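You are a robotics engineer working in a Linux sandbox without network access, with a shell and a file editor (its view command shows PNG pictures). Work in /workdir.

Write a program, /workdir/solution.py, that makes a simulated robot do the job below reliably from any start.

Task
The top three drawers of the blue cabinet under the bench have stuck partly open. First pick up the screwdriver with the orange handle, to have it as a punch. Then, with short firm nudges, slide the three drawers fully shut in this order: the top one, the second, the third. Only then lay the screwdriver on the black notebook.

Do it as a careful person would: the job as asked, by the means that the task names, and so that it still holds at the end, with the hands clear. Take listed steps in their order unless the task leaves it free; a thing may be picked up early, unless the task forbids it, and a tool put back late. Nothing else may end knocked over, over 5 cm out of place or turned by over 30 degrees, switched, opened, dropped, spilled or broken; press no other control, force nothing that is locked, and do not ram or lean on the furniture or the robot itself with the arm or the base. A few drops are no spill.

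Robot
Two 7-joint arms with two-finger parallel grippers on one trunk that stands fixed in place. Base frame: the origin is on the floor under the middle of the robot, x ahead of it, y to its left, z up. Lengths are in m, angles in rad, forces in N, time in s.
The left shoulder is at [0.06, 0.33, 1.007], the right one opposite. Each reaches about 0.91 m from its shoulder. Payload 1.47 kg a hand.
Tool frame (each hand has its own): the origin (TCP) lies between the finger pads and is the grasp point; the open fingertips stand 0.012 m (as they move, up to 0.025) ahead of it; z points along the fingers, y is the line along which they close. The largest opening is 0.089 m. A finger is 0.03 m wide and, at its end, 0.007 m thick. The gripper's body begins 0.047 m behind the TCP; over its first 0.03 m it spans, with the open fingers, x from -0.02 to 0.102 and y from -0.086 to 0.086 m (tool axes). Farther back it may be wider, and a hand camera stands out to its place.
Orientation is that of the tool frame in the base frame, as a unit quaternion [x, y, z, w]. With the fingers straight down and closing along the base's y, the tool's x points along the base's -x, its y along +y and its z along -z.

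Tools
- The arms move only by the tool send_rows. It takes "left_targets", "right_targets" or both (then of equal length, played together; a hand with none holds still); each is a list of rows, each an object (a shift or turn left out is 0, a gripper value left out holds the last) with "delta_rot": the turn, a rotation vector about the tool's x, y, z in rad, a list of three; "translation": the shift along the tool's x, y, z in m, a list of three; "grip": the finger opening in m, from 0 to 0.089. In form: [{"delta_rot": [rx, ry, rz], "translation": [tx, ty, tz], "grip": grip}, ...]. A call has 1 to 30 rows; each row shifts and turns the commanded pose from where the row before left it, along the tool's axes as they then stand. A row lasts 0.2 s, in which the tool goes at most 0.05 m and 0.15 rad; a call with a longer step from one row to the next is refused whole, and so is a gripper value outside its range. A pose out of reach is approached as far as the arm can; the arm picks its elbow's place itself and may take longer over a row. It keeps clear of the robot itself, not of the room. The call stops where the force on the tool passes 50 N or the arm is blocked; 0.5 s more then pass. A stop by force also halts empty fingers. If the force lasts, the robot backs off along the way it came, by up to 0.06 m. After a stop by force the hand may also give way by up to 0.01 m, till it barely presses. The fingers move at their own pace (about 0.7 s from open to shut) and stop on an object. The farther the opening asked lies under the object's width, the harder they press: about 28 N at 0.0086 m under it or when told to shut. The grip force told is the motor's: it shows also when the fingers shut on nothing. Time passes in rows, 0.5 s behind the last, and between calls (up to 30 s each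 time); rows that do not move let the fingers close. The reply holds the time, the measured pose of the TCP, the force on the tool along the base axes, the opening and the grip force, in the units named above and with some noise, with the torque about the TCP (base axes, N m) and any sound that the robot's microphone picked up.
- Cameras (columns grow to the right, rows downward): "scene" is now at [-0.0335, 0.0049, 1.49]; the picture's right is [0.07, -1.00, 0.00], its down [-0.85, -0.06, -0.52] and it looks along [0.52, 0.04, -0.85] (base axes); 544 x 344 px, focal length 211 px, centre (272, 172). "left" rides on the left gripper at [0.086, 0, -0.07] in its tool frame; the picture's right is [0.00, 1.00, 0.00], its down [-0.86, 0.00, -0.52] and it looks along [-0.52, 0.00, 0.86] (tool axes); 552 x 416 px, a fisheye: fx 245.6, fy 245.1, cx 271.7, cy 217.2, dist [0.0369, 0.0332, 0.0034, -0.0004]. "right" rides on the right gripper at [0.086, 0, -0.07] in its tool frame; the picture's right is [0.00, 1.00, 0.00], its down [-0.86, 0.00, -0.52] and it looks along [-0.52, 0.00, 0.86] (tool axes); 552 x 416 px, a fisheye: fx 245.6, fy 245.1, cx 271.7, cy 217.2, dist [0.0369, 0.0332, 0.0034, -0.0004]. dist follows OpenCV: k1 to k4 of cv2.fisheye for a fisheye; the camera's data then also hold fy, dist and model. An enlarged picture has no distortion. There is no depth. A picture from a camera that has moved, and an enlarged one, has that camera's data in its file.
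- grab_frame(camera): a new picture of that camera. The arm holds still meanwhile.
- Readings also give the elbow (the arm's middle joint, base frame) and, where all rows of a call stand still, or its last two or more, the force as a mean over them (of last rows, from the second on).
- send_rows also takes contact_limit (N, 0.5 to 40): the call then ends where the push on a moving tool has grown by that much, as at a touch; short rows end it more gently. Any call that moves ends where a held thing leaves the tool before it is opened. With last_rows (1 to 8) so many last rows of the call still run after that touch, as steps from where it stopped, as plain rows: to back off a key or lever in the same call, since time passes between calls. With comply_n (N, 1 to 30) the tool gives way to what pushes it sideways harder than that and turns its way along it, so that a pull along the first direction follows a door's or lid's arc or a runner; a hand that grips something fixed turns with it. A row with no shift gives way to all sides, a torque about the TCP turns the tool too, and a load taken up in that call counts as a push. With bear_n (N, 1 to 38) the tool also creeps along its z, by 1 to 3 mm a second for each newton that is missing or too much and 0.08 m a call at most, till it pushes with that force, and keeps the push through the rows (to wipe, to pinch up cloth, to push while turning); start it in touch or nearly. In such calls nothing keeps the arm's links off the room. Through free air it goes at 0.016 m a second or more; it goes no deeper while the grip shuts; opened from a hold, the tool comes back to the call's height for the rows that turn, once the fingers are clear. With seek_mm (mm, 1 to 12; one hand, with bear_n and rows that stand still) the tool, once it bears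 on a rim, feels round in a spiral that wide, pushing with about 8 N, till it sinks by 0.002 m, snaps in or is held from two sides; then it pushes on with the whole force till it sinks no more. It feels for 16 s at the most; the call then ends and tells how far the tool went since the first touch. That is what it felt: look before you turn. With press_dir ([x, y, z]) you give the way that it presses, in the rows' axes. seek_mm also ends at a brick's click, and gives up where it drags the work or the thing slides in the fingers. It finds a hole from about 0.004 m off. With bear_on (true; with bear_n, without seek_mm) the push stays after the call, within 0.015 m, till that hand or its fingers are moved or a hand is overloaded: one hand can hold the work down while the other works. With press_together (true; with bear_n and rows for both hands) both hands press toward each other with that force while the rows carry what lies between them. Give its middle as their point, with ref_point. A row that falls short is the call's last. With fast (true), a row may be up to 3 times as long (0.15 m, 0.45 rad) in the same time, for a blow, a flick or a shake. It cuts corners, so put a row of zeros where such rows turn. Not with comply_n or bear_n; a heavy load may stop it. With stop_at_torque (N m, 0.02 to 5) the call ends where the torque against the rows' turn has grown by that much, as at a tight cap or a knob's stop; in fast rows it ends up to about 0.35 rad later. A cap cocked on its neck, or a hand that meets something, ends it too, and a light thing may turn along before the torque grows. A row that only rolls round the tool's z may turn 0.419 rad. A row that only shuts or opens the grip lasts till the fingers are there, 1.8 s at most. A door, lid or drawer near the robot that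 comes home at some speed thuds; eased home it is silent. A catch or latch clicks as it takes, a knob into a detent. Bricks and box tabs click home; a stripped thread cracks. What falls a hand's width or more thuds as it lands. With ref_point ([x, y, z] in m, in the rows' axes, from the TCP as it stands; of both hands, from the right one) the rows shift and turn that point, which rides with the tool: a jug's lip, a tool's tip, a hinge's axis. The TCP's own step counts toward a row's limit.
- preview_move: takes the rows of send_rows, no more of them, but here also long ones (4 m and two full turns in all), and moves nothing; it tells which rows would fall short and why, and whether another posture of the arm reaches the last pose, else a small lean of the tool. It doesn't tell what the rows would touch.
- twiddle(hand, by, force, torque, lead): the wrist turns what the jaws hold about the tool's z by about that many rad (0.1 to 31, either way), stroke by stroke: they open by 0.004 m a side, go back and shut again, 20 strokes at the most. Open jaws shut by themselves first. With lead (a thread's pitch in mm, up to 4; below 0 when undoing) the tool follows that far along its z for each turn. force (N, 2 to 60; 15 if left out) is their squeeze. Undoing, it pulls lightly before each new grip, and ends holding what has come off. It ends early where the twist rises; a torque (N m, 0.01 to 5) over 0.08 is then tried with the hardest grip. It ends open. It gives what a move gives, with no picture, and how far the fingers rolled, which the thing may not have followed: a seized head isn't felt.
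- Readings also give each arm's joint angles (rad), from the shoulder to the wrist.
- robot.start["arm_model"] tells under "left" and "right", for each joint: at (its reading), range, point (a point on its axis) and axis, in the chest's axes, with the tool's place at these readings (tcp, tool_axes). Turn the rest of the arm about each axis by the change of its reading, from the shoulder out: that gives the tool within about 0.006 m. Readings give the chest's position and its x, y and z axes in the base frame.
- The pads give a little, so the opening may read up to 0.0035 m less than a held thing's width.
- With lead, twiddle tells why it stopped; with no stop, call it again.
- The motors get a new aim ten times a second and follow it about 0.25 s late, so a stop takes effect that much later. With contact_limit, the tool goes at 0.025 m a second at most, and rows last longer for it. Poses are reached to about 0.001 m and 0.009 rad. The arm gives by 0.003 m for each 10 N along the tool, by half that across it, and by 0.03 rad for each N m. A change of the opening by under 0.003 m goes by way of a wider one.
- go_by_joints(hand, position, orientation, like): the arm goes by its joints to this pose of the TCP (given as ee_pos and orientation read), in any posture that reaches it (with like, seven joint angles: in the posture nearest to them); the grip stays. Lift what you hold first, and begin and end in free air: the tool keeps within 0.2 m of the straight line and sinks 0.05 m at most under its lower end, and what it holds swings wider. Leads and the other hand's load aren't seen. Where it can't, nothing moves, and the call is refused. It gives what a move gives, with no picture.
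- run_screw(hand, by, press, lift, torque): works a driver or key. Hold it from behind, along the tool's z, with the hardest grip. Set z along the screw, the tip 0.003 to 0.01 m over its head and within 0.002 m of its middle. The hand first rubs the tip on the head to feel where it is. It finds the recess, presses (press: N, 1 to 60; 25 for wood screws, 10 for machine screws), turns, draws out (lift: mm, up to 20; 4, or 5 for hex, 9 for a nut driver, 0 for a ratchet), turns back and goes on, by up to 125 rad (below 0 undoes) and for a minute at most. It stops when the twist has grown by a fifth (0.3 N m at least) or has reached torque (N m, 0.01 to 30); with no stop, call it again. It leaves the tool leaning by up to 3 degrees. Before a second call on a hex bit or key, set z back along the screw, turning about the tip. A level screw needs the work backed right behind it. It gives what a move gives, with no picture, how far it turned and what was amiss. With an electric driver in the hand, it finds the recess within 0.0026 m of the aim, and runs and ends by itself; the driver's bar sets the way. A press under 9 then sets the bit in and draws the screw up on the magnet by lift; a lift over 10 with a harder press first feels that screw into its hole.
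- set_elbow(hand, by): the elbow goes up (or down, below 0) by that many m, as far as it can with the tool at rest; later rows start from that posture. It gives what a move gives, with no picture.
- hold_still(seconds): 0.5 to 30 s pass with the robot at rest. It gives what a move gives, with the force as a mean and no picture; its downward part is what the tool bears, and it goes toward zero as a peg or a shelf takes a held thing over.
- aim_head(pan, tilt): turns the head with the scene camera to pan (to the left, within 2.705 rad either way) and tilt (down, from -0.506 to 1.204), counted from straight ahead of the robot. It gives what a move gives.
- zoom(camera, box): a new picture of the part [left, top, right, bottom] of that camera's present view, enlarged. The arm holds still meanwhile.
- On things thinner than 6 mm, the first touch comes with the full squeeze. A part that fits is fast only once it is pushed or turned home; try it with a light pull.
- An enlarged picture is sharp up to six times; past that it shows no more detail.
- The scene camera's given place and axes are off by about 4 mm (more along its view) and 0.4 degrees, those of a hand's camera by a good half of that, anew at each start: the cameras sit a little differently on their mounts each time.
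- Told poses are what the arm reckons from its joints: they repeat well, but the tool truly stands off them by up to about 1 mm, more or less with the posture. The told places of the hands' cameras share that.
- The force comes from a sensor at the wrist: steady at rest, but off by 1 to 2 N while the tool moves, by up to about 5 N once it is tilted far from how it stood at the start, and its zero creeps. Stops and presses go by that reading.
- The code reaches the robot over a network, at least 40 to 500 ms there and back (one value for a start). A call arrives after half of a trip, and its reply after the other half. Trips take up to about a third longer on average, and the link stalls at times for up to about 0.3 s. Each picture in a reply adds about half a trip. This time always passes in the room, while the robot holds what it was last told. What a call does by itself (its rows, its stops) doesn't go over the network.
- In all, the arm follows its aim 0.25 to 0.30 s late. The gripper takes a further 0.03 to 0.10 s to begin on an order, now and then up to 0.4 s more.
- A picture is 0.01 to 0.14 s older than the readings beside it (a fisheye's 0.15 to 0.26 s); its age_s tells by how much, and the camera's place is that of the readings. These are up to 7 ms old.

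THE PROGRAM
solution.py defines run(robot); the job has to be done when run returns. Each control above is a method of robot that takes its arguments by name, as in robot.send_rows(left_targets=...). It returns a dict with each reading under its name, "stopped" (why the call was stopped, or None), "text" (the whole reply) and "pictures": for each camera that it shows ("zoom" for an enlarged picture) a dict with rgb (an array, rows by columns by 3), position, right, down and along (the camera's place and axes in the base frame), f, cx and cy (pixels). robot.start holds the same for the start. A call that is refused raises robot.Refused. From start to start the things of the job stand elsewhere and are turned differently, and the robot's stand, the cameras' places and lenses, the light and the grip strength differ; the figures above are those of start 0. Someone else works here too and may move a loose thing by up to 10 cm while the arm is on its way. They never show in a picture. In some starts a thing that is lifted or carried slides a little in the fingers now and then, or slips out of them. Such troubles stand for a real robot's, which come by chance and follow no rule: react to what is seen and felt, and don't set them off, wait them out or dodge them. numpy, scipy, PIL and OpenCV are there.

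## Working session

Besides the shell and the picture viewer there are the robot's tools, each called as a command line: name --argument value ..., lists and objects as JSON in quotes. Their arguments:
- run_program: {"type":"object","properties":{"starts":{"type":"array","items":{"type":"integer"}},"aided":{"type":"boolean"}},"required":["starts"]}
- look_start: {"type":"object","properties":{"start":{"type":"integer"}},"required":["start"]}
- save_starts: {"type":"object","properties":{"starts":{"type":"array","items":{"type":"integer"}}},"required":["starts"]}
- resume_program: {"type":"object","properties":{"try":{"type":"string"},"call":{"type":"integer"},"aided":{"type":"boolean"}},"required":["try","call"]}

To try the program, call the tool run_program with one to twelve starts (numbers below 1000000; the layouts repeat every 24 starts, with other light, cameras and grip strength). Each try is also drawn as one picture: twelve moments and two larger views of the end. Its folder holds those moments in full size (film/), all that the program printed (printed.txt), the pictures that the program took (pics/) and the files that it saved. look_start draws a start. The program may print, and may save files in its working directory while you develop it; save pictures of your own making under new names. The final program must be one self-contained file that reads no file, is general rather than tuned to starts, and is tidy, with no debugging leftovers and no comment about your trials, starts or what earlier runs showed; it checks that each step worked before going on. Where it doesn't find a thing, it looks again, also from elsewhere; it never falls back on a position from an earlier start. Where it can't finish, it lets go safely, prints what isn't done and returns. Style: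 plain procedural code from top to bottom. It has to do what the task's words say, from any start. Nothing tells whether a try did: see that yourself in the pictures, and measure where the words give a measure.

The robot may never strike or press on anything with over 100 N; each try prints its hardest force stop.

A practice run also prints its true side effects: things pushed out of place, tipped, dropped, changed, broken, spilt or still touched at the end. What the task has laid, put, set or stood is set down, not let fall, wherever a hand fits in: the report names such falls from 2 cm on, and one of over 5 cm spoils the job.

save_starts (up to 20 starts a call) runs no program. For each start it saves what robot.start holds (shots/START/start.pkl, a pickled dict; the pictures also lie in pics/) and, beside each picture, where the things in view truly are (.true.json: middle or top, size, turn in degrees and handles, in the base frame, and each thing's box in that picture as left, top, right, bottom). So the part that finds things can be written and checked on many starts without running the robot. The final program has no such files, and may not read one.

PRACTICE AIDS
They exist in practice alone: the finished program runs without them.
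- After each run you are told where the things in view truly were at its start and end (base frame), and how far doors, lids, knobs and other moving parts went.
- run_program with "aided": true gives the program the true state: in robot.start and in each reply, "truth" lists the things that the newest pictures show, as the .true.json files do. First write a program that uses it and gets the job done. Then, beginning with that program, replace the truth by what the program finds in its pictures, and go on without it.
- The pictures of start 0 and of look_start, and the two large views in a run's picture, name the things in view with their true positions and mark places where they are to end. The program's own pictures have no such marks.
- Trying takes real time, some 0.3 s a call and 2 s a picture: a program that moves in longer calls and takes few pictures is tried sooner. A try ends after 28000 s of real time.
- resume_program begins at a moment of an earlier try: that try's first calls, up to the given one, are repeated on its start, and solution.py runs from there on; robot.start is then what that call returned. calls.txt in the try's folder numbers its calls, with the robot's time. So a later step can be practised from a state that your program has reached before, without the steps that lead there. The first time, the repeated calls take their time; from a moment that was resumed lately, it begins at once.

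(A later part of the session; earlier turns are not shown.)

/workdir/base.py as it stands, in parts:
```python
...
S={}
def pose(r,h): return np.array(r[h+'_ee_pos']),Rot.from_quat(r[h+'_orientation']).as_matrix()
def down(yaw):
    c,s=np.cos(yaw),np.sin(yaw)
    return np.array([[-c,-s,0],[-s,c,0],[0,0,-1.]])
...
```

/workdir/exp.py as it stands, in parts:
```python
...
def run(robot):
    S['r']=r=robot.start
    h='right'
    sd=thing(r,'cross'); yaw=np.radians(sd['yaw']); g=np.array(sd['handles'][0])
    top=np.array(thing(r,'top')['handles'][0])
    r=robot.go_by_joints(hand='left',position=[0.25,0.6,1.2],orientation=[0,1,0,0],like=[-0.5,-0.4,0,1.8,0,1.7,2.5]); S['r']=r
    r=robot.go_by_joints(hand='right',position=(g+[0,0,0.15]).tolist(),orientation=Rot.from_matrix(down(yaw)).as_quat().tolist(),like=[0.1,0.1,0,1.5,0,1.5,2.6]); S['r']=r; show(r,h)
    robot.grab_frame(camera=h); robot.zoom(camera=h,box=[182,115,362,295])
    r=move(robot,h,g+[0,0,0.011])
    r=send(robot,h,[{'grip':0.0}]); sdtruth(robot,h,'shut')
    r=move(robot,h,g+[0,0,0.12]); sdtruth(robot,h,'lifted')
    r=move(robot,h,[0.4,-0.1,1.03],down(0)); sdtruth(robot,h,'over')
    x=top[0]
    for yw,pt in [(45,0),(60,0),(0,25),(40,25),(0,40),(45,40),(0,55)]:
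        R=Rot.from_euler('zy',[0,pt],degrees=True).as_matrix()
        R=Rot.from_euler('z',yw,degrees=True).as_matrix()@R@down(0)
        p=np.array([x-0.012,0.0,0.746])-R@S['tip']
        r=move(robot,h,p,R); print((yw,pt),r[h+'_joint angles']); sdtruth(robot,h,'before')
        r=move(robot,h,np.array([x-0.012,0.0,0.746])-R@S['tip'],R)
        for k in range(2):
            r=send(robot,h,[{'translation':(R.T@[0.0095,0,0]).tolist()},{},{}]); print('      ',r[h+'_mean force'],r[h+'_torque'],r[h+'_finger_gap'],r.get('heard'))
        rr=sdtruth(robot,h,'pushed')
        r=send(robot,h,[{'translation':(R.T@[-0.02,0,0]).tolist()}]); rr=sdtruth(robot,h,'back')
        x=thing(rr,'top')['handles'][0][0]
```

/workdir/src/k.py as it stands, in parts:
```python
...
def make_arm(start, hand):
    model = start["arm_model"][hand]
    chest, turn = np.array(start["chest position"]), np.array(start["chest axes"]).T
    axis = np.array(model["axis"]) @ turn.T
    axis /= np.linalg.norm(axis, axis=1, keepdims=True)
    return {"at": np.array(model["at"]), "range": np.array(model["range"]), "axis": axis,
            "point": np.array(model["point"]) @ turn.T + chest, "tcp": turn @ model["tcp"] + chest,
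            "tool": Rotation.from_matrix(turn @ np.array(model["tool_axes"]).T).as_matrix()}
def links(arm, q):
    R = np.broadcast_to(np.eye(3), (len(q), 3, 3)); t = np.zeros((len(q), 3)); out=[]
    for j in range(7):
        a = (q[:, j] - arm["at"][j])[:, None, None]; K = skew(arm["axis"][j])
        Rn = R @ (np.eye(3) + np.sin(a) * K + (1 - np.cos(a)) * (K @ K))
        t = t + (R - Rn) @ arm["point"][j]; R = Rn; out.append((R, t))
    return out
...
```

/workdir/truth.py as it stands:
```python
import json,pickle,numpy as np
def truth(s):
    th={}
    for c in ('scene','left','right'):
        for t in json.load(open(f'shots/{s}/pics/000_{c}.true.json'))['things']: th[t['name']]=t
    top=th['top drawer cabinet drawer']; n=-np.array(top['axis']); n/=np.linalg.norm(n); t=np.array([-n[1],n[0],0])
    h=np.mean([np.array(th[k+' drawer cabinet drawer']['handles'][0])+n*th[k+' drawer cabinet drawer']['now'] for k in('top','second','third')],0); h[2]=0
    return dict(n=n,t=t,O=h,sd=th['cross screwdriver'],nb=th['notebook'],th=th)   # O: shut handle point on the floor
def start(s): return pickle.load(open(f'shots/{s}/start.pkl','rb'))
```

View /workdir/m.png

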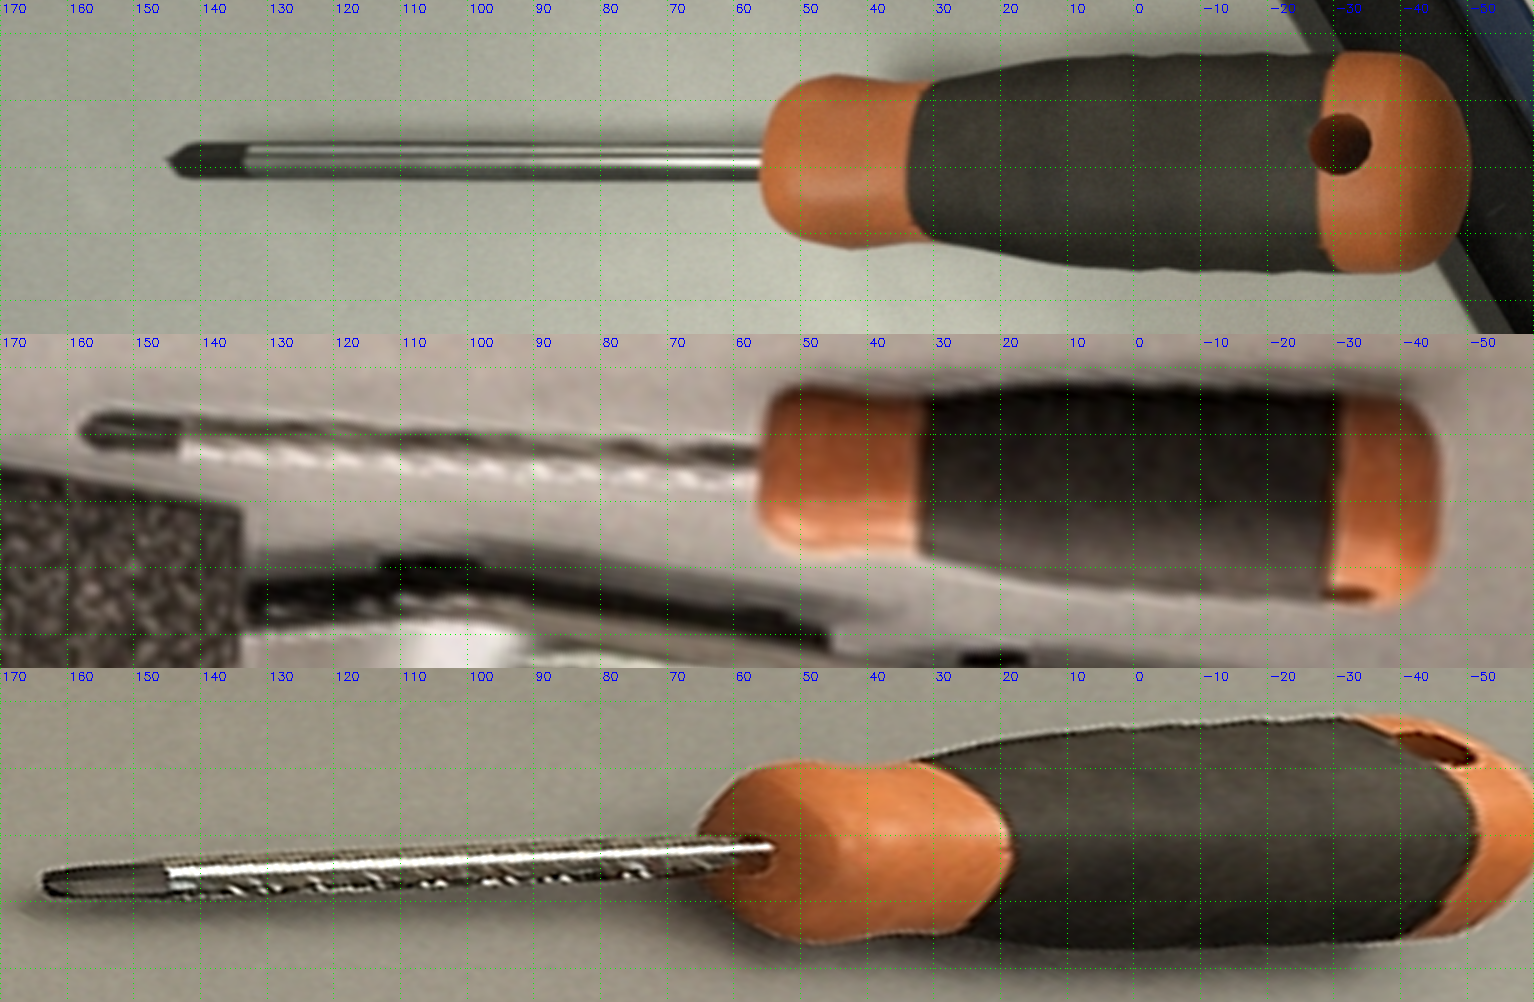

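```bash
cd /workdir; cat > src/a_model.py <<'E'
"""Nudge three drawers shut with a screwdriver's tip, then lay the screwdriver on the notebook.

Bench frame: u runs from the bench's front edge into the bench, v along that edge to the left
from the middle of the cabinet, z up from the floor. The screwdriver's pose is a pair: the middle
of its grip and the unit vector toward its tip. Its `hold` is that pair in the tool frame.
"""
import itertools

import cv2
import numpy as np
from scipy import ndimage
from scipy.optimize import minimize
from scipy.spatial.transform import Rotation

HANDS = ("left", "right")
OTHER = {"left": "right", "right": "left"}
UP = np.array([0.0, 0.0, 1.0])

# Sizes of the furniture and of the things, in m.
BENCH_TOP = 0.90
DRAWERS = ("top", "second", "third")
LIP_MIDDLE = (0.732, 0.660, 0.588)  # height of the front lip of each drawer's pull
LIP_SHUT = 0.021  # how far a shut drawer's lip lies behind the bench's edge
LIP_TALL, PULL_DEEP, PULL_LONG, CABINET_WIDE = 0.024, 0.034, 0.57, 0.63
BOOK_LONG, BOOK_WIDE, BOOK_THICK = 0.21, 0.155, 0.013
TIP, MIDDLE, BUTT = 0.158, 0.056, -0.045  # along the screwdriver, from the middle of its grip
REST_HEIGHT, REST_PITCH = 0.015, 0.065  # it lies with its axis this high and its tip a little down
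HANDLE_PARTS = (  # orange or not, and the outline as (place along the axis, radius)
    (True, ((-0.045, 0.007), (-0.0435, 0.0118), (-0.040, 0.015), (-0.035, 0.016), (-0.030, 0.0158))),
    (False, ((-0.030, 0.0158), (0.0, 0.0157), (0.012, 0.0148), (0.022, 0.0133), (0.032, 0.0117))),
    (True, ((0.032, 0.0117), (0.045, 0.0125), (0.051, 0.012), (0.055, 0.009), (0.056, 0.005))),
)

OPEN_GAP = 0.062  # finger opening round the handle
HELD_GAP = (0.022, 0.039)  # readings that mean the handle is between the fingers
FINGER_AHEAD = 0.0245  # fingertips ahead of the TCP when they hold the handle
HOVER = 0.09  # approaches begin this far back along the fingers
NUDGE, DRAW_BACK, STAND_OFF = 0.025, 0.010, 0.018
MIN_CLEAR = 0.010


class Stuck(Exception):
    """The job cannot go on."""


# ---------------------------------------------------------------- geometry

def unit(vector):
    return vector / np.linalg.norm(vector, axis=-1, keepdims=True)


def heading(yaw, pitch=0.0):
    """Unit vectors at a yaw about the vertical and a pitch below the level."""
    yaw, pitch = np.broadcast_arrays(yaw, pitch)
    return np.stack([np.cos(yaw) * np.cos(pitch), np.sin(yaw) * np.cos(pitch), -np.sin(pitch)], -1)


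def yaw_of(vector):
    return np.arctan2(vector[..., 1], vector[..., 0])


def level_axes(yaw):
    return Rotation.from_euler("z", yaw).as_matrix()


def wrap(angle):
    return (angle + np.pi) % (2 * np.pi) - np.pi


def combinations(*values):
    """All combinations of the values, as one array for each argument."""
    return np.array(list(itertools.product(*values)), float).T


def from_bench(job, u, v, z):
    return job["origin"] + np.stack(np.broadcast_arrays(u, v, z), -1) @ level_axes(job["yaw"]).T


def to_bench(job, points):
    return (points - job["origin"]) @ level_axes(job["yaw"])


def hand_rotation(hold_axis, axis, roll):
    """Tool orientations that lay the held axis along `axis`, rolled about it from fingers-down."""
    level = unit(np.cross(UP, axis)) * -np.sign(hold_axis[0])
    roll = np.asarray(roll)[..., None]
    closing = level * np.cos(roll) + np.cross(axis, level) * np.sin(roll)
    across = unit(np.array([0.0, 1.0, 0.0]) - hold_axis[1] * hold_axis)
    in_tool = np.array([hold_axis, across, np.cross(hold_axis, across)])
    return np.stack(np.broadcast_arrays(axis, closing, np.cross(axis, closing)), -1) @ in_tool


# ---------------------------------------------------------------- the arms

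def build_arm(start, hand):
    """Joint axes in the base frame, and balls (link, centre, radius) that enclose the links."""
    model = start["arm_model"][hand]
    chest, turn = np.array(start["chest position"]), np.array(start["chest axes"]).T
    point, axis = np.array(model["point"]) @ turn.T + chest, unit(np.array(model["axis"]) @ turn.T)
    tool = Rotation.from_matrix(turn @ np.array(model["tool_axes"]).T).as_matrix()
    shoulder, elbow, wrist, flange = point[[1, 3, 4, 6]]
    knee = wrist + (elbow - wrist) @ axis[4] * axis[4]
    crown = flange + (wrist - flange) @ tool[:, 2] * tool[:, 2]
    balls = [(0, shoulder - drop * UP, 0.06) for drop in (0.0, 0.08, 0.16, 0.23)]
    balls += [(2, shoulder + part * (elbow - shoulder), 0.055) for part in (0.55, 0.8, 1.0)]
    balls += [(3, knee + part * (wrist - knee), 0.05) for part in (0.15, 0.3, 0.45)]
    balls += [(5, wrist, 0.045), (5, crown, 0.05), (5, (crown + flange) / 2, 0.045), (5, flange, 0.042)]
    for side in (-1, 1):
        balls += [(1, shoulder + part * (point[2] - shoulder) + side * 0.07 * axis[1], 0.055) for part in (0, 0.35)]
        balls += [(3, centre + side * 0.06 * axis[3], 0.05) for centre in (elbow, knee)]
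        balls += [(4, knee + part * (wrist - knee) + side * wide * axis[5], 0.043)
                  for part, wide in ((0.6, 0.02), (0.8, 0.04), (1.0, 0.05))]
    link, centre, radius = map(np.array, zip(*sorted(balls, key=lambda ball: ball[0])))
    return {"at": np.array(model["at"]), "range": np.array(model["range"]), "point": point, "axis": axis,
            "skew": [np.cross(np.eye(3), a) for a in axis], "tcp": turn @ model["tcp"] + chest, "tool": tool,
            "link": link, "centre": centre, "radius": radius}


def link_poses(arm, joints):
    """Rotation and shift of each link away from the model's posture, for any array of postures."""
    turn, shift, poses = np.eye(3), np.zeros(3), []
    for j, skew in enumerate(arm["skew"]):
        angle = (joints[..., j] - arm["at"][j])[..., None, None]
        after = turn @ (np.eye(3) + np.sin(angle) * skew + (1 - np.cos(angle)) * (skew @ skew))
        turn, shift = after, shift + (turn - after) @ arm["point"][j]
        poses.append((turn, shift))
    return poses


def tool_pose(arm, joints):
    turn, shift = link_poses(arm, joints)[-1]
    return turn @ arm["tcp"] + shift, turn @ arm["tool"]


def converge(arm, joints, position, rotation, steps):
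    """Least-motion inverse kinematics from the given postures; also tells which of them arrived."""
    for _ in range(steps):
        poses = link_poses(arm, joints)
        tcp, now = poses[-1][0] @ arm["tcp"] + poses[-1][1], poses[-1][0] @ arm["tool"]
        axes = np.stack([turn @ a for (turn, _), a in zip(poses, arm["axis"])], -2)
        pivots = np.stack([turn @ p + shift for (turn, shift), p in zip(poses, arm["point"])], -2)
        rates = np.concatenate([np.cross(axes, tcp[..., None, :] - pivots), 0.3 * axes], -1)
        error = np.concatenate([position - tcp, 0.15 * np.cross(now, rotation, axis=-2).sum(-1)], -1)
        step = (rates @ np.linalg.solve(rates.swapaxes(-1, -2) @ rates + 2e-4 * np.eye(6), error[..., None]))[..., 0]
        joints = joints + step / np.maximum(1, np.abs(step).max(-1, keepdims=True) / 0.5)
    facing = (now * rotation).sum((-1, -2)) > 2.9
    return joints, facing & (np.linalg.norm(error, axis=-1) < 0.002)


def postures(arm, position, rotation):
    """For each pose, several postures that reach it, with the elbow up and swung to either side."""
    swing = np.array([0.0, -0.6, 0.6, -1.2, 1.2])
    joints = np.tile([0.0, 0.5, 0.0, 1.7, 0.0, 1.1, 0.0], (len(position), len(swing), 1))
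    position, rotation = position[:, None], rotation[:, None]
    joints[..., 0] = yaw_of(position - arm["point"][0]) * arm["axis"][0][2] + swing
    joints[..., 2] = -swing
    twist = tool_pose(arm, joints)[1].swapaxes(-1, -2) @ rotation
    joints[..., 6] = (np.arctan2(twist[..., 1, 0] - twist[..., 0, 1], twist[..., 0, 0] + twist[..., 1, 1])
                      * (arm["axis"][6] @ arm["tool"][:, 2]))
    return converge(arm, joints, position, rotation, 16)


def hand_balls(gap, hold=None):
    """Balls round a hand and what it holds, in the tool frame: x, y, z, radius, and 1 for a part that may touch."""
    balls = [(0, 0, -0.10, 0.036, 0), (0, 0, -0.068, 0.026, 0), (-0.047, 0, -0.088, 0.024, 0),
             (-0.047, 0, -0.11, 0.024, 0), (0.093, 0, -0.081, 0.022, 0), (0.062, 0, -0.10, 0.014, 0)]
    for side in (-1, 1):
        balls += [(0, side * 0.048, -0.165, 0.018, 0), (0, side * 0.02, -0.135, 0.04, 0),
                  (0, side * 0.025, -0.10, 0.036, 0), (0, side * 0.03, -0.068, 0.026, 0),
                  (0, side * (gap / 2 + 0.028), -0.05, 0.02, 0), (0, side * (gap / 2 + 0.01), -0.022, 0.018, 0)]
        balls += [(x, side * (gap / 2 + 0.004), z, 0.01, 1) for x in (-0.008, 0.008) for z in (-0.002, 0.014)]
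    if hold is not None:
        balls += [(*(hold[0] + along * hold[1]), 0.018, 1) for along in (-0.03, -0.005, 0.02, 0.043)]
        balls += [(*(hold[0] + along * hold[1]), 0.004, 1) for along in np.linspace(0.07, TIP - 0.003, 5)]
    return np.array(balls)


def arm_centres(arm, joints):
    poses = link_poses(arm, joints)
    return np.concatenate([arm["centre"][arm["link"] == j] @ turn.swapaxes(-1, -2) + shift[..., None, :]
                           for j, (turn, shift) in enumerate(poses[:6])], -2)


def hand_centres(balls, position, rotation):
    return balls[:, :3] @ rotation.swapaxes(-1, -2) + position[..., None, :]


def joints_now(job, hand):
    return np.array(job["reading"][hand + "_joint angles"])


def pose_now(job, hand):
    reading = job["reading"]
    return np.array(reading[hand + "_ee_pos"]), Rotation.from_quat(reading[hand + "_orientation"]).as_matrix()


def balls_now(job, hand):
    return hand_balls(job["reading"][hand + "_finger_gap"], job["hold"] if job["holder"] == hand else None)


def body_now(job, hand):
    """Centres and radii of the balls round a whole arm as it stands."""
    arm, balls = job["arms"][hand], balls_now(job, hand)
    return (np.vstack([arm_centres(arm, joints_now(job, hand)), hand_centres(balls, *pose_now(job, hand))]),
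            np.concatenate([arm["radius"], balls[:, 3]]))


# ---------------------------------------------------------------- the room

def obstacles(job, touch=(), openings=None):
    """Boxes to keep clear of, as (origin, axes, low corner, high corner, whether tips may touch it)."""
    robot, bench = (np.zeros(3), np.eye(3)), (job["origin"], level_axes(job["yaw"]))
    boxes = [("stand", *robot, (-0.14, -0.465, 0.68), (0.163, 0.465, 0.74)),
             ("stand", *robot, (-0.09, -0.09, 0.0), (0.09, 0.09, 0.68)),
             ("mast", *robot, (-0.14, -0.035, 0.74), (-0.065, 0.035, 1.45)),
             ("head", *robot, (-0.16, -0.08, 1.42), (0.02, 0.08, 1.58)),
             ("cabinet", *bench, (LIP_SHUT, -3, 0.0), (3, 3, 0.82)),
             ("bench", *bench, (0.0, -3, 0.82), (3, 3, BENCH_TOP)),
             ("apparatus", *bench, (0.27, -3, BENCH_TOP), (3, 3, 0.96)),
             ("apparatus", *bench, (0.296, -3, BENCH_TOP), (3, 3, 0.992)),
             ("apparatus", *bench, (0.31, -3, BENCH_TOP), (3, 3, 1.14)),
             ("apparatus", *bench, (0.27, -3, BENCH_TOP), (3, -0.5, 1.16)),
             ("wall", *bench, (0.28, 0.66, BENCH_TOP), (3, 3, 3)),
             ("wall", *bench, (0.48, -3, BENCH_TOP), (3, 3, 3))]
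    for name, height, opening in zip(DRAWERS, LIP_MIDDLE, job["openings"] if openings is None else openings):
        boxes.append((name, *bench, (LIP_SHUT - opening, -CABINET_WIDE / 2, height - 0.052),
                      (0.1, CABINET_WIDE / 2, height + 0.018)))
    if job["book"] is not None:
        boxes.append(("notebook", job["book"][0], level_axes(job["book"][1]),
                      (-BOOK_LONG / 2, -BOOK_WIDE / 2, -BOOK_THICK), (BOOK_LONG / 2, BOOK_WIDE / 2, 0.0)))
    if not touch:
        boxes.append(("loose things", *bench, (0.0, -3, BENCH_TOP), (3, 3, BENCH_TOP + 0.04)))
    return [(origin, axes, np.array(low), np.array(high), name in touch) for name, origin, axes, low, high in boxes]


def box_clearance(boxes, centres, radii, may_touch):
    least = np.full(centres.shape[:-2], np.inf)
    for origin, axes, low, high, touchable in boxes:
        local = (centres.reshape(-1, 3) - origin) @ axes
        outside = local - np.clip(local, low, high)
        distance = np.sqrt(np.einsum("ij,ij->i", outside, outside)).reshape(centres.shape[:-1]) - radii
        least = np.minimum(least, (distance + touchable * may_touch).min(-1))
    return least


def ball_clearance(centres, radii, others, other_radii):
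    squares = ((centres ** 2).sum(-1)[..., None] + (others ** 2).sum(-1)[..., None, :]
               - 2 * centres @ others.swapaxes(-1, -2))
    return (np.sqrt(np.abs(squares)) - radii[:, None] - other_radii).min((-1, -2))


def clearance(job, hand, joints, balls, boxes, other_arm=True):
    """Least distance of an arm in these postures from the room, from itself and from the other arm."""
    arm = job["arms"][hand]
    centres = np.concatenate([arm_centres(arm, joints), hand_centres(balls, *tool_pose(arm, joints))], -2)
    radii = np.concatenate([arm["radius"], balls[:, 3]])
    may_touch = np.concatenate([np.zeros(len(arm["radius"])), balls[:, 4]])
    upper, inner, wrist = np.searchsorted(arm["link"], [1, 3, 4])
    least = np.minimum(box_clearance(boxes, centres[..., upper:, :], radii[upper:], may_touch[upper:]),
                       ball_clearance(centres[..., wrist:, :], radii[wrist:], centres[..., :inner, :], radii[:inner]))
    others, other_radii = (part if other_arm else part[:upper] for part in body_now(job, OTHER[hand]))
    return np.minimum(least, ball_clearance(centres, radii, others, other_radii) - 0.02)


E
cat > src/b_see.py <<'E'
# ---------------------------------------------------------------- seeing

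def project(picture, points):
    """Pixels of points in a hand's fisheye picture, and their angles off its axis."""
    offset = points - picture["position"]
    x, y, z = offset @ picture["right"], offset @ picture["down"], offset @ picture["along"]
    radius = np.hypot(x, y) + 1e-9
    angle = np.arctan2(radius, z)
    scale = angle * np.polyval([*picture["dist"][::-1], 1], angle ** 2) / radius
    return np.stack([picture["cx"] + picture["f"] * scale * x, picture["cy"] + picture["fy"] * scale * y], -1), angle


def sample(job, picture, image, points):
    """What `image` shows at a grid of points; NaN where they are out of view or behind the robot."""
    pixels, angle = project(picture, points)
    values = cv2.remap(image.astype(np.float32), pixels.astype(np.float32), None, cv2.INTER_LINEAR,
                       borderValue=float("nan"))
    centres, radii = (np.concatenate(parts) for parts in zip(*(body_now(job, hand) for hand in HANDS)))
    offset = centres - picture["position"]
    distance = np.linalg.norm(offset, axis=1)
    ahead = (distance > 0.05) & (distance > radii) & (offset @ picture["along"] > 0)
    cosines = unit(points - picture["position"]) @ unit(offset[ahead]).T
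    hidden = (cosines > np.sqrt(1 - (radii[ahead] / distance[ahead]) ** 2)).any(-1)
    values[hidden | (angle > 1.08)] = np.nan
    return values


def log_colours(picture):
    """Logarithms of red, green and blue, with the picture's colour cast taken out."""
    colours = np.log(cv2.GaussianBlur(picture["rgb"].astype(np.float32), (0, 0), 0.6) + 6)
    grey = colours.mean(-1, keepdims=True)
    lit = (grey[..., 0] > np.percentile(grey, 50)) & (picture["rgb"].max(-1) < 252)
    return colours - np.median((colours - grey)[lit], axis=0)


def blueness(picture):
    red, _, blue = np.moveaxis(log_colours(picture), -1, 0)
    return ((blue - red > 0.4) & (red < np.log(75))).astype(np.float32)


def orangeness(picture):
    red, green, blue = np.moveaxis(log_colours(picture), -1, 0)
    hue_fits = (red - green > 0.45 * (green - blue)) & (green - blue > 0.2 * (red - green)) & (red > np.log(40))
    return np.clip((red - blue - 0.35) / 0.3, 0, 1) * (hue_fits & (red - green > 0.2))


def known_mean(values, axis):
    return np.nansum(values, axis) / np.maximum(np.isfinite(values).sum(axis), 1)


def find_bench(job, pictures):
    """Set the bench frame by the longest straight step from dark to bright at the height of the bench top."""
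    cell = 0.004
    x, y = np.meshgrid(np.arange(-0.4, 1.4, cell), np.arange(-1.2, 1.2, cell), indexing="ij")
    plans = [sample(job, picture, log_colours(picture).mean(-1), np.stack([x, y, np.full_like(x, BENCH_TOP)], -1))
             for picture in pictures]
    u, v = np.meshgrid(np.arange(0.2, 0.95, cell), np.arange(-0.9, 0.9, 0.012), indexing="ij")
    best = (0.0, 0.0, 0.0)
    for yaw in np.radians(np.arange(-75, 75.1, 1.0)):
        rows = ((u * np.cos(yaw) - v * np.sin(yaw) - x[0, 0]) / cell).astype(np.float32)
        columns = ((u * np.sin(yaw) + v * np.cos(yaw) - y[0, 0]) / cell).astype(np.float32)
        strips = np.array([cv2.remap(plan, columns, rows, cv2.INTER_LINEAR, borderValue=float("nan"))
                           for plan in plans])
        steps = np.nansum(np.clip(strips[:, 4:] - strips[:, :-4], -0.6, 0.6), (0, 2))
        best = max(best, (steps.max(), yaw, u[np.argmax(steps) + 2, 0]))
    job["yaw"], job["origin"] = best[1], best[2] * heading(best[1])
    if not refine_edge(job, pictures):
        return False
    u, v = np.meshgrid(np.arange(-0.16, -0.01, cell), np.arange(-1.0, 1.0, cell), indexing="ij")
    blue = sum(np.nan_to_num(sample(job, picture, blueness(picture), from_bench(job, u + 0.06, v, LIP_MIDDLE[0])))
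               for picture in pictures)
    cover = ndimage.uniform_filter1d(np.minimum(blue.sum(0), 3) / 3, int(CABINET_WIDE / cell))
    job["origin"] = from_bench(job, 0.0, np.median(v[0, cover > cover.max() - 0.02]), 0.0)
    return cover.max() > 0.4


def refine_edge(job, pictures):
    """Fit the bench frame closely to the edge of the bench top."""
    u, v = np.meshgrid(np.arange(-0.02, 0.0205, 0.001), np.arange(-0.6, 0.6, 0.01), indexing="ij")
    found = []
    for picture in pictures:
        light = sample(job, picture, picture["rgb"].mean(-1), from_bench(job, u, v, BENCH_TOP))
        for profile, along in zip(light.T, v[0]):
            if np.isfinite(profile).all() and profile[-8:].mean() > 1.5 * profile[:12].mean():
                slope = ndimage.gaussian_filter1d(profile, 1.5, order=1)
                weight = np.maximum(slope - 0.6 * slope.max(), 0)
                found.append((along, weight @ u[:, 0] / weight.sum()))
    if len(found) < 25:
        return False
    along, depth = np.array(found).T
    weight = np.ones(len(found))
    for _ in range(6):
        slope, offset = np.polyfit(along, depth, 1, w=weight)
        weight = 1 / np.hypot(1, (depth - slope * along - offset) / 0.001)
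    job["origin"], job["yaw"] = from_bench(job, offset, 0.0, 0.0), job["yaw"] - np.arctan(slope)
    return True


def find_openings(job, picture):
    """How far each drawer stands out, from the silver bands of the pulls under the bench; None if unclear."""
    eye_u, _, eye_z = to_bench(job, picture["position"])
    slopes = np.arange((0.05 - eye_u) / (eye_z - 0.775), (-0.2 - eye_u) / (eye_z - 0.55), -0.001)
    slope, v = np.meshgrid(slopes, np.linspace(-0.22, 0.22, 45), indexing="ij")
    red = sample(job, picture, log_colours(picture)[..., 0], from_bench(job, eye_u + slope * (eye_z - 0.66), v, 0.66))
    seen = np.isfinite(red).sum(1) >= 5
    if seen.mean() < 0.7:
        return None
    profile = np.interp(np.arange(len(red)), np.flatnonzero(seen), np.nanmedian(red[seen], 1))
    bright = profile > (np.percentile(profile, 4) + np.percentile(profile, 96)) / 2
    bands = [band for band, in ndimage.find_objects(ndimage.label(bright)[0])
             if band.start > 0 and band.stop - band.start > 10]
    if len(bands) < len(DRAWERS):
        return None
    openings = []
    for band, height in zip(bands, LIP_MIDDLE):
        if band.stop == len(slopes):
            return None
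        lip = eye_u + (slopes[band.stop - 1] - 0.0005) * (eye_z - height + LIP_TALL / 2)
        back = eye_u + (slopes[band.start] + 0.0005) * (eye_z - height - LIP_TALL / 2)
        if back - lip > PULL_DEEP + 0.012 or lip > LIP_SHUT + 0.012:
            return None
        openings.append(LIP_SHUT - lip)
    return np.array(openings)


def centre_cabinet(job, picture, opening):
    """Move the bench frame along the edge to the middle of the top pull, where silver lies before blue."""
    cell, lip, top = 0.003, LIP_SHUT - opening, LIP_MIDDLE[0] + LIP_TALL / 2
    u, v = np.meshgrid(np.linspace(0.008, 0.026, 5), np.arange(-0.6, 0.6, cell), indexing="ij")
    red = log_colours(picture)[..., 0]
    step = known_mean(sample(job, picture, red, from_bench(job, lip + u, v, top))
                      - sample(job, picture, red, from_bench(job, lip + PULL_DEEP + u, v, top)), 0)
    cover = ndimage.uniform_filter1d(np.clip(step, 0, 0.8) / 0.8, int(PULL_LONG / cell))
    job["origin"] = from_bench(job, 0.0, v[0, np.argmax(cover)], 0.0)
    return cover.max() > 0.75


def find_notebook(job, picture):
    """Middle of the top and yaw of the long side of the dark rectangle on the bench; None if unseen."""
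    cell, top = 0.004, BENCH_TOP + BOOK_THICK
    grey = log_colours(picture).mean(-1)
    u, v = np.meshgrid(np.arange(-0.06, 0.34, cell), np.arange(-0.85, 0.85, cell), indexing="ij")
    plan = sample(job, picture, grey, from_bench(job, u, v, top))
    plan[(u < 0.0) | (u > 0.265)] = np.nan
    side, along = np.repeat([[1, 0], [0, 1], [-1, 0], [0, -1]], 16, axis=0), np.tile(np.linspace(-0.9, 0.9, 16), 4)
    outline = (side + along[:, None] * side[:, ::-1]) * [BOOK_LONG / 2, BOOK_WIDE / 2]

    def contrast(middle, yaw, reach):
        turn = level_axes(yaw)[:2, :2]
        inside, outside = (ndimage.map_coordinates(
            plan, np.moveaxis((middle[..., None, :] + (outline + way * reach * side) @ turn.T - [u[0, 0], v[0, 0]])
                              / cell, -1, 0), order=1, cval=np.nan) for way in (-1, 1))
        return np.clip(outside - inside, -0.45, 0.45) / 0.45

    middles = np.stack([u, v], -1)[25:75:2, ::2].reshape(-1, 2)
    scores = [(np.nansum(contrast(middles, yaw, 0.012), -1), yaw) for yaw in np.radians(np.arange(0, 180, 6))]
    score, yaw = max(scores, key=lambda pair: pair[0].max())
    start = np.array([*middles[np.argmax(score)], yaw])
    fit = minimize(lambda pose: -np.nansum(contrast(pose[:2], pose[2], 0.005)), start, method="Nelder-Mead",
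                   options={"initial_simplex": np.vstack([start, start + np.diag([0.006, 0.006, 0.06])])}).x
    edges = contrast(fit[:2], fit[2], 0.009).reshape(4, -1)
    plain = np.nansum(edges, 1) > 4
    if np.nansum(edges) < 22 or np.nanmean(edges) < 0.65 or not (plain[::2].any() and plain[1::2].any()):
        return None
    return from_bench(job, fit[0], fit[1], top), job["yaw"] + fit[2]


def fit_handle(picture, pose_of, starts, steps):
    """Fit a drawing of the handle to the orange in a picture. Gives the pose and the share of the drawing that fits."""
    ring = np.linspace(0, 2 * np.pi, 20, endpoint=False)[:, None, None]
    along, radius = np.array([outline for _, outline in HANDLE_PARTS]).reshape(-1, 2).T[..., None]

    def outlines(values):
        middle, axis = pose_of(values)
        across = unit(np.cross(axis, picture["position"] - middle))
        points = middle + along * axis + radius * (np.cos(ring) * across + np.sin(ring) * np.cross(axis, across))
        pixels = project(picture, points)[0].swapaxes(0, 1).reshape(len(HANDLE_PARTS), -1, 2)
        distances = np.abs(along.reshape(len(HANDLE_PARTS), -1).mean(1) - (picture["position"] - middle) @ axis)
        return pixels, np.argsort(-distances)

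    corners = np.concatenate([outlines(start)[0].reshape(-1, 2) for start in starts])
    size = np.ptp(corners, axis=0)
    low, scale = corners.min(0) - 0.2 * size.max(), 300 / size.max()
    shape = tuple(int(n) for n in (size + 0.4 * size.max()) * scale)
    gain = cv2.warpAffine(2 * orangeness(picture).astype(np.float32) - 1,
                          np.column_stack([scale * np.eye(2), -scale * low]), shape)

    def drawing(values):
        pixels, far_to_near = outlines(values)
        canvas = np.zeros(gain.shape, np.uint8)
        for part in far_to_near:
            hull = cv2.convexHull(np.round(np.clip((pixels[part] - low) * scale, -2000, 2000) * 16).astype(np.int32))
            cv2.fillConvexPoly(canvas, hull, (part + 1) * HANDLE_PARTS[part][0], shift=4)
        return canvas

    def misfit(values):
        canvas = drawing(values)
        return -cv2.mean(gain, canvas)[0] * cv2.countNonZero(canvas)

    def descend(start, reach):
        simplex = np.vstack([start, start + reach * np.diag(steps)])
        return minimize(misfit, start, method="Nelder-Mead",
                        options={"initial_simplex": simplex, "xatol": 2e-4, "fatol": 3, "maxfev": 300}).x

    best = descend(min((descend(start, 1) for start in sorted(starts, key=misfit)[:3]), key=misfit), -0.5)
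    canvas = drawing(best)
    shares = [(gain[canvas == label] > 0).sum() / max((canvas == label).sum(), 1) for label in (1, 3)]
    return pose_of(best), min(shares), -misfit(best) / scale ** 2


def on_notebook(job, point, margin=0.0):
    if job["book"] is None:
        return False
    local = (point - job["book"][0]) @ level_axes(job["book"][1])
    return (np.abs(local[..., :2]) < np.array([BOOK_LONG, BOOK_WIDE]) / 2 - margin).all(-1)


def find_screwdriver(job, picture):
    """Pose of the screwdriver lying on the bench, from its two orange ends; None if unseen."""
    cell = 0.002
    u, v = np.meshgrid(np.arange(-0.05, 0.36, cell), np.arange(-0.85, 0.85, cell), indexing="ij")
    points = from_bench(job, u, v, BENCH_TOP + REST_HEIGHT)
    labels, count = ndimage.label(np.nan_to_num(sample(job, picture, orangeness(picture), points)) > 0.5)
    spots = [points[labels == label].mean(0) for label in range(1, count + 1)
             if 1e-4 < (labels == label).sum() * cell ** 2 < 2.5e-3]
    best = (0.0, None)
    for butt, collar in itertools.permutations(spots, 2):
        if 0.06 < np.linalg.norm(collar - butt) < 0.11:
            middle = 0.55 * butt + 0.45 * collar
            height = BENCH_TOP + REST_HEIGHT + BOOK_THICK * on_notebook(job, middle)
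            pose, share, area = fit_handle(
                picture, lambda values: (np.array([*values[:2], height]), heading(values[2], REST_PITCH)),
                [np.array([*middle[:2], yaw_of(collar - butt)])], [0.004, 0.004, 0.06])
            if share > 0.55 and area > best[0]:
                best = (area, pose)
    return best[1]


def find_hold(job, picture, hand, guess):
    """The screwdriver's pose in the tool frame, seen by the hand that holds it; None if unseen."""
    position, rotation = pose_now(job, hand)
    way = np.sign(guess[1][0])

    def pose_of(values):
        axis = np.array([way * np.cos(values[3]), 0.0, np.sin(values[3])])
        return position + rotation @ values[:3], rotation @ axis

    starts = [np.array([*(guess[0] + slide * guess[1]), np.arcsin(guess[1][2]) + pitch])
              for slide in (-0.016, -0.008, 0, 0.008, 0.016) for pitch in (-0.3, -0.15, 0, 0.15, 0.3)]
    (middle, axis), share, _ = fit_handle(picture, pose_of, starts, [0.003, 0.002, 0.003, 0.05])
    if share < 0.5:
        return None
    return (middle - position) @ rotation * [1, 0, 1], axis @ rotation


E
cat > t_see.py <<'E'
import time,sys
exec(open('src/a_model.py').read()+open('src/b_see.py').read())
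from truth import *
np.set_printoptions(precision=3,suppress=True,linewidth=170)
def mkjob(d): return dict(reading=d,arms={h:build_arm(d,h) for h in HANDS},holder=None,hold=None,book=None,openings=np.array([.08,.1,.12]))
if __name__=='__main__':
  for s in (range(24) if len(sys.argv)<2 else map(int,sys.argv[1:])):
    d=start(s);T=truth(s);job=mkjob(d);pics=[d['pictures'][h] for h in HANDS]
    t0=time.time();ok=find_bench(job,pics);t1=time.time()
    e=job['origin']-T['O']; out=f"{s:2d} {ok} du {e@T['n']:.4f} dv {e@T['t']:.3f} dyaw {np.degrees(job['yaw']-yaw_of(T['n'])):.2f}"
    for p in pics:
        o=find_openings(job,p); out+=f" |{to_bench(job,p['position'])[0]:.2f} {None if o is None else ((o-[.08,.1,.12])*1000).round()}"
        if o is not None: ok=centre_cabinet(job,p,o[0]); out+=f" {'' if ok else 'X'}{(job['origin']-T['O'])@T['t']*1000:.0f}"
        b=find_notebook(job,p); out+=' nb '+('-' if b is None else f"{((b[0]-T['nb']['centre'])[:2]*1000).round()} {(np.degrees(b[1])-T['nb']['yaw'])%180-90:.0f}")
        c=find_screwdriver(job,p); out+=' sd '+('-' if c is None else f"{((c[0]-T['sd']['handles'][0])[:2]*1000).round()} {np.degrees(wrap(yaw_of(c[1])-np.radians(T['sd']['yaw']))):.0f}")
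    print(out,f'{t1-t0:.1f} {time.time()-t1:.1f}')
E
python3 t_see.py
```

```text
Traceback (most recent call last):
  File "/workdir/t_see.py", line 15, in <module>
    c=find_screwdriver(job,p); out+=' sd '+('-' if c is None else f"{((c[0]-T['sd']['handles'][0])[:2]*1000).round()} {np.degrees(wrap(yaw_of(c[1])-np.radians(T['sd']['yaw']))):.0f}")
  File "<string>", line 495, in find_screwdriver
  File "<string>", line 469, in fit_handle
  File "<string>", line 461, in misfit
  File "<string>", line 457, in drawing
cv2.error: OpenCV(4.12.0) :-1: error: (-5:Bad argument) in function 'fillConvexPoly'
> Overload resolution failed:
>  - Scalar value for argument 'color' is not numeric
>  - Scalar value for argument 'color' is not numeric
```

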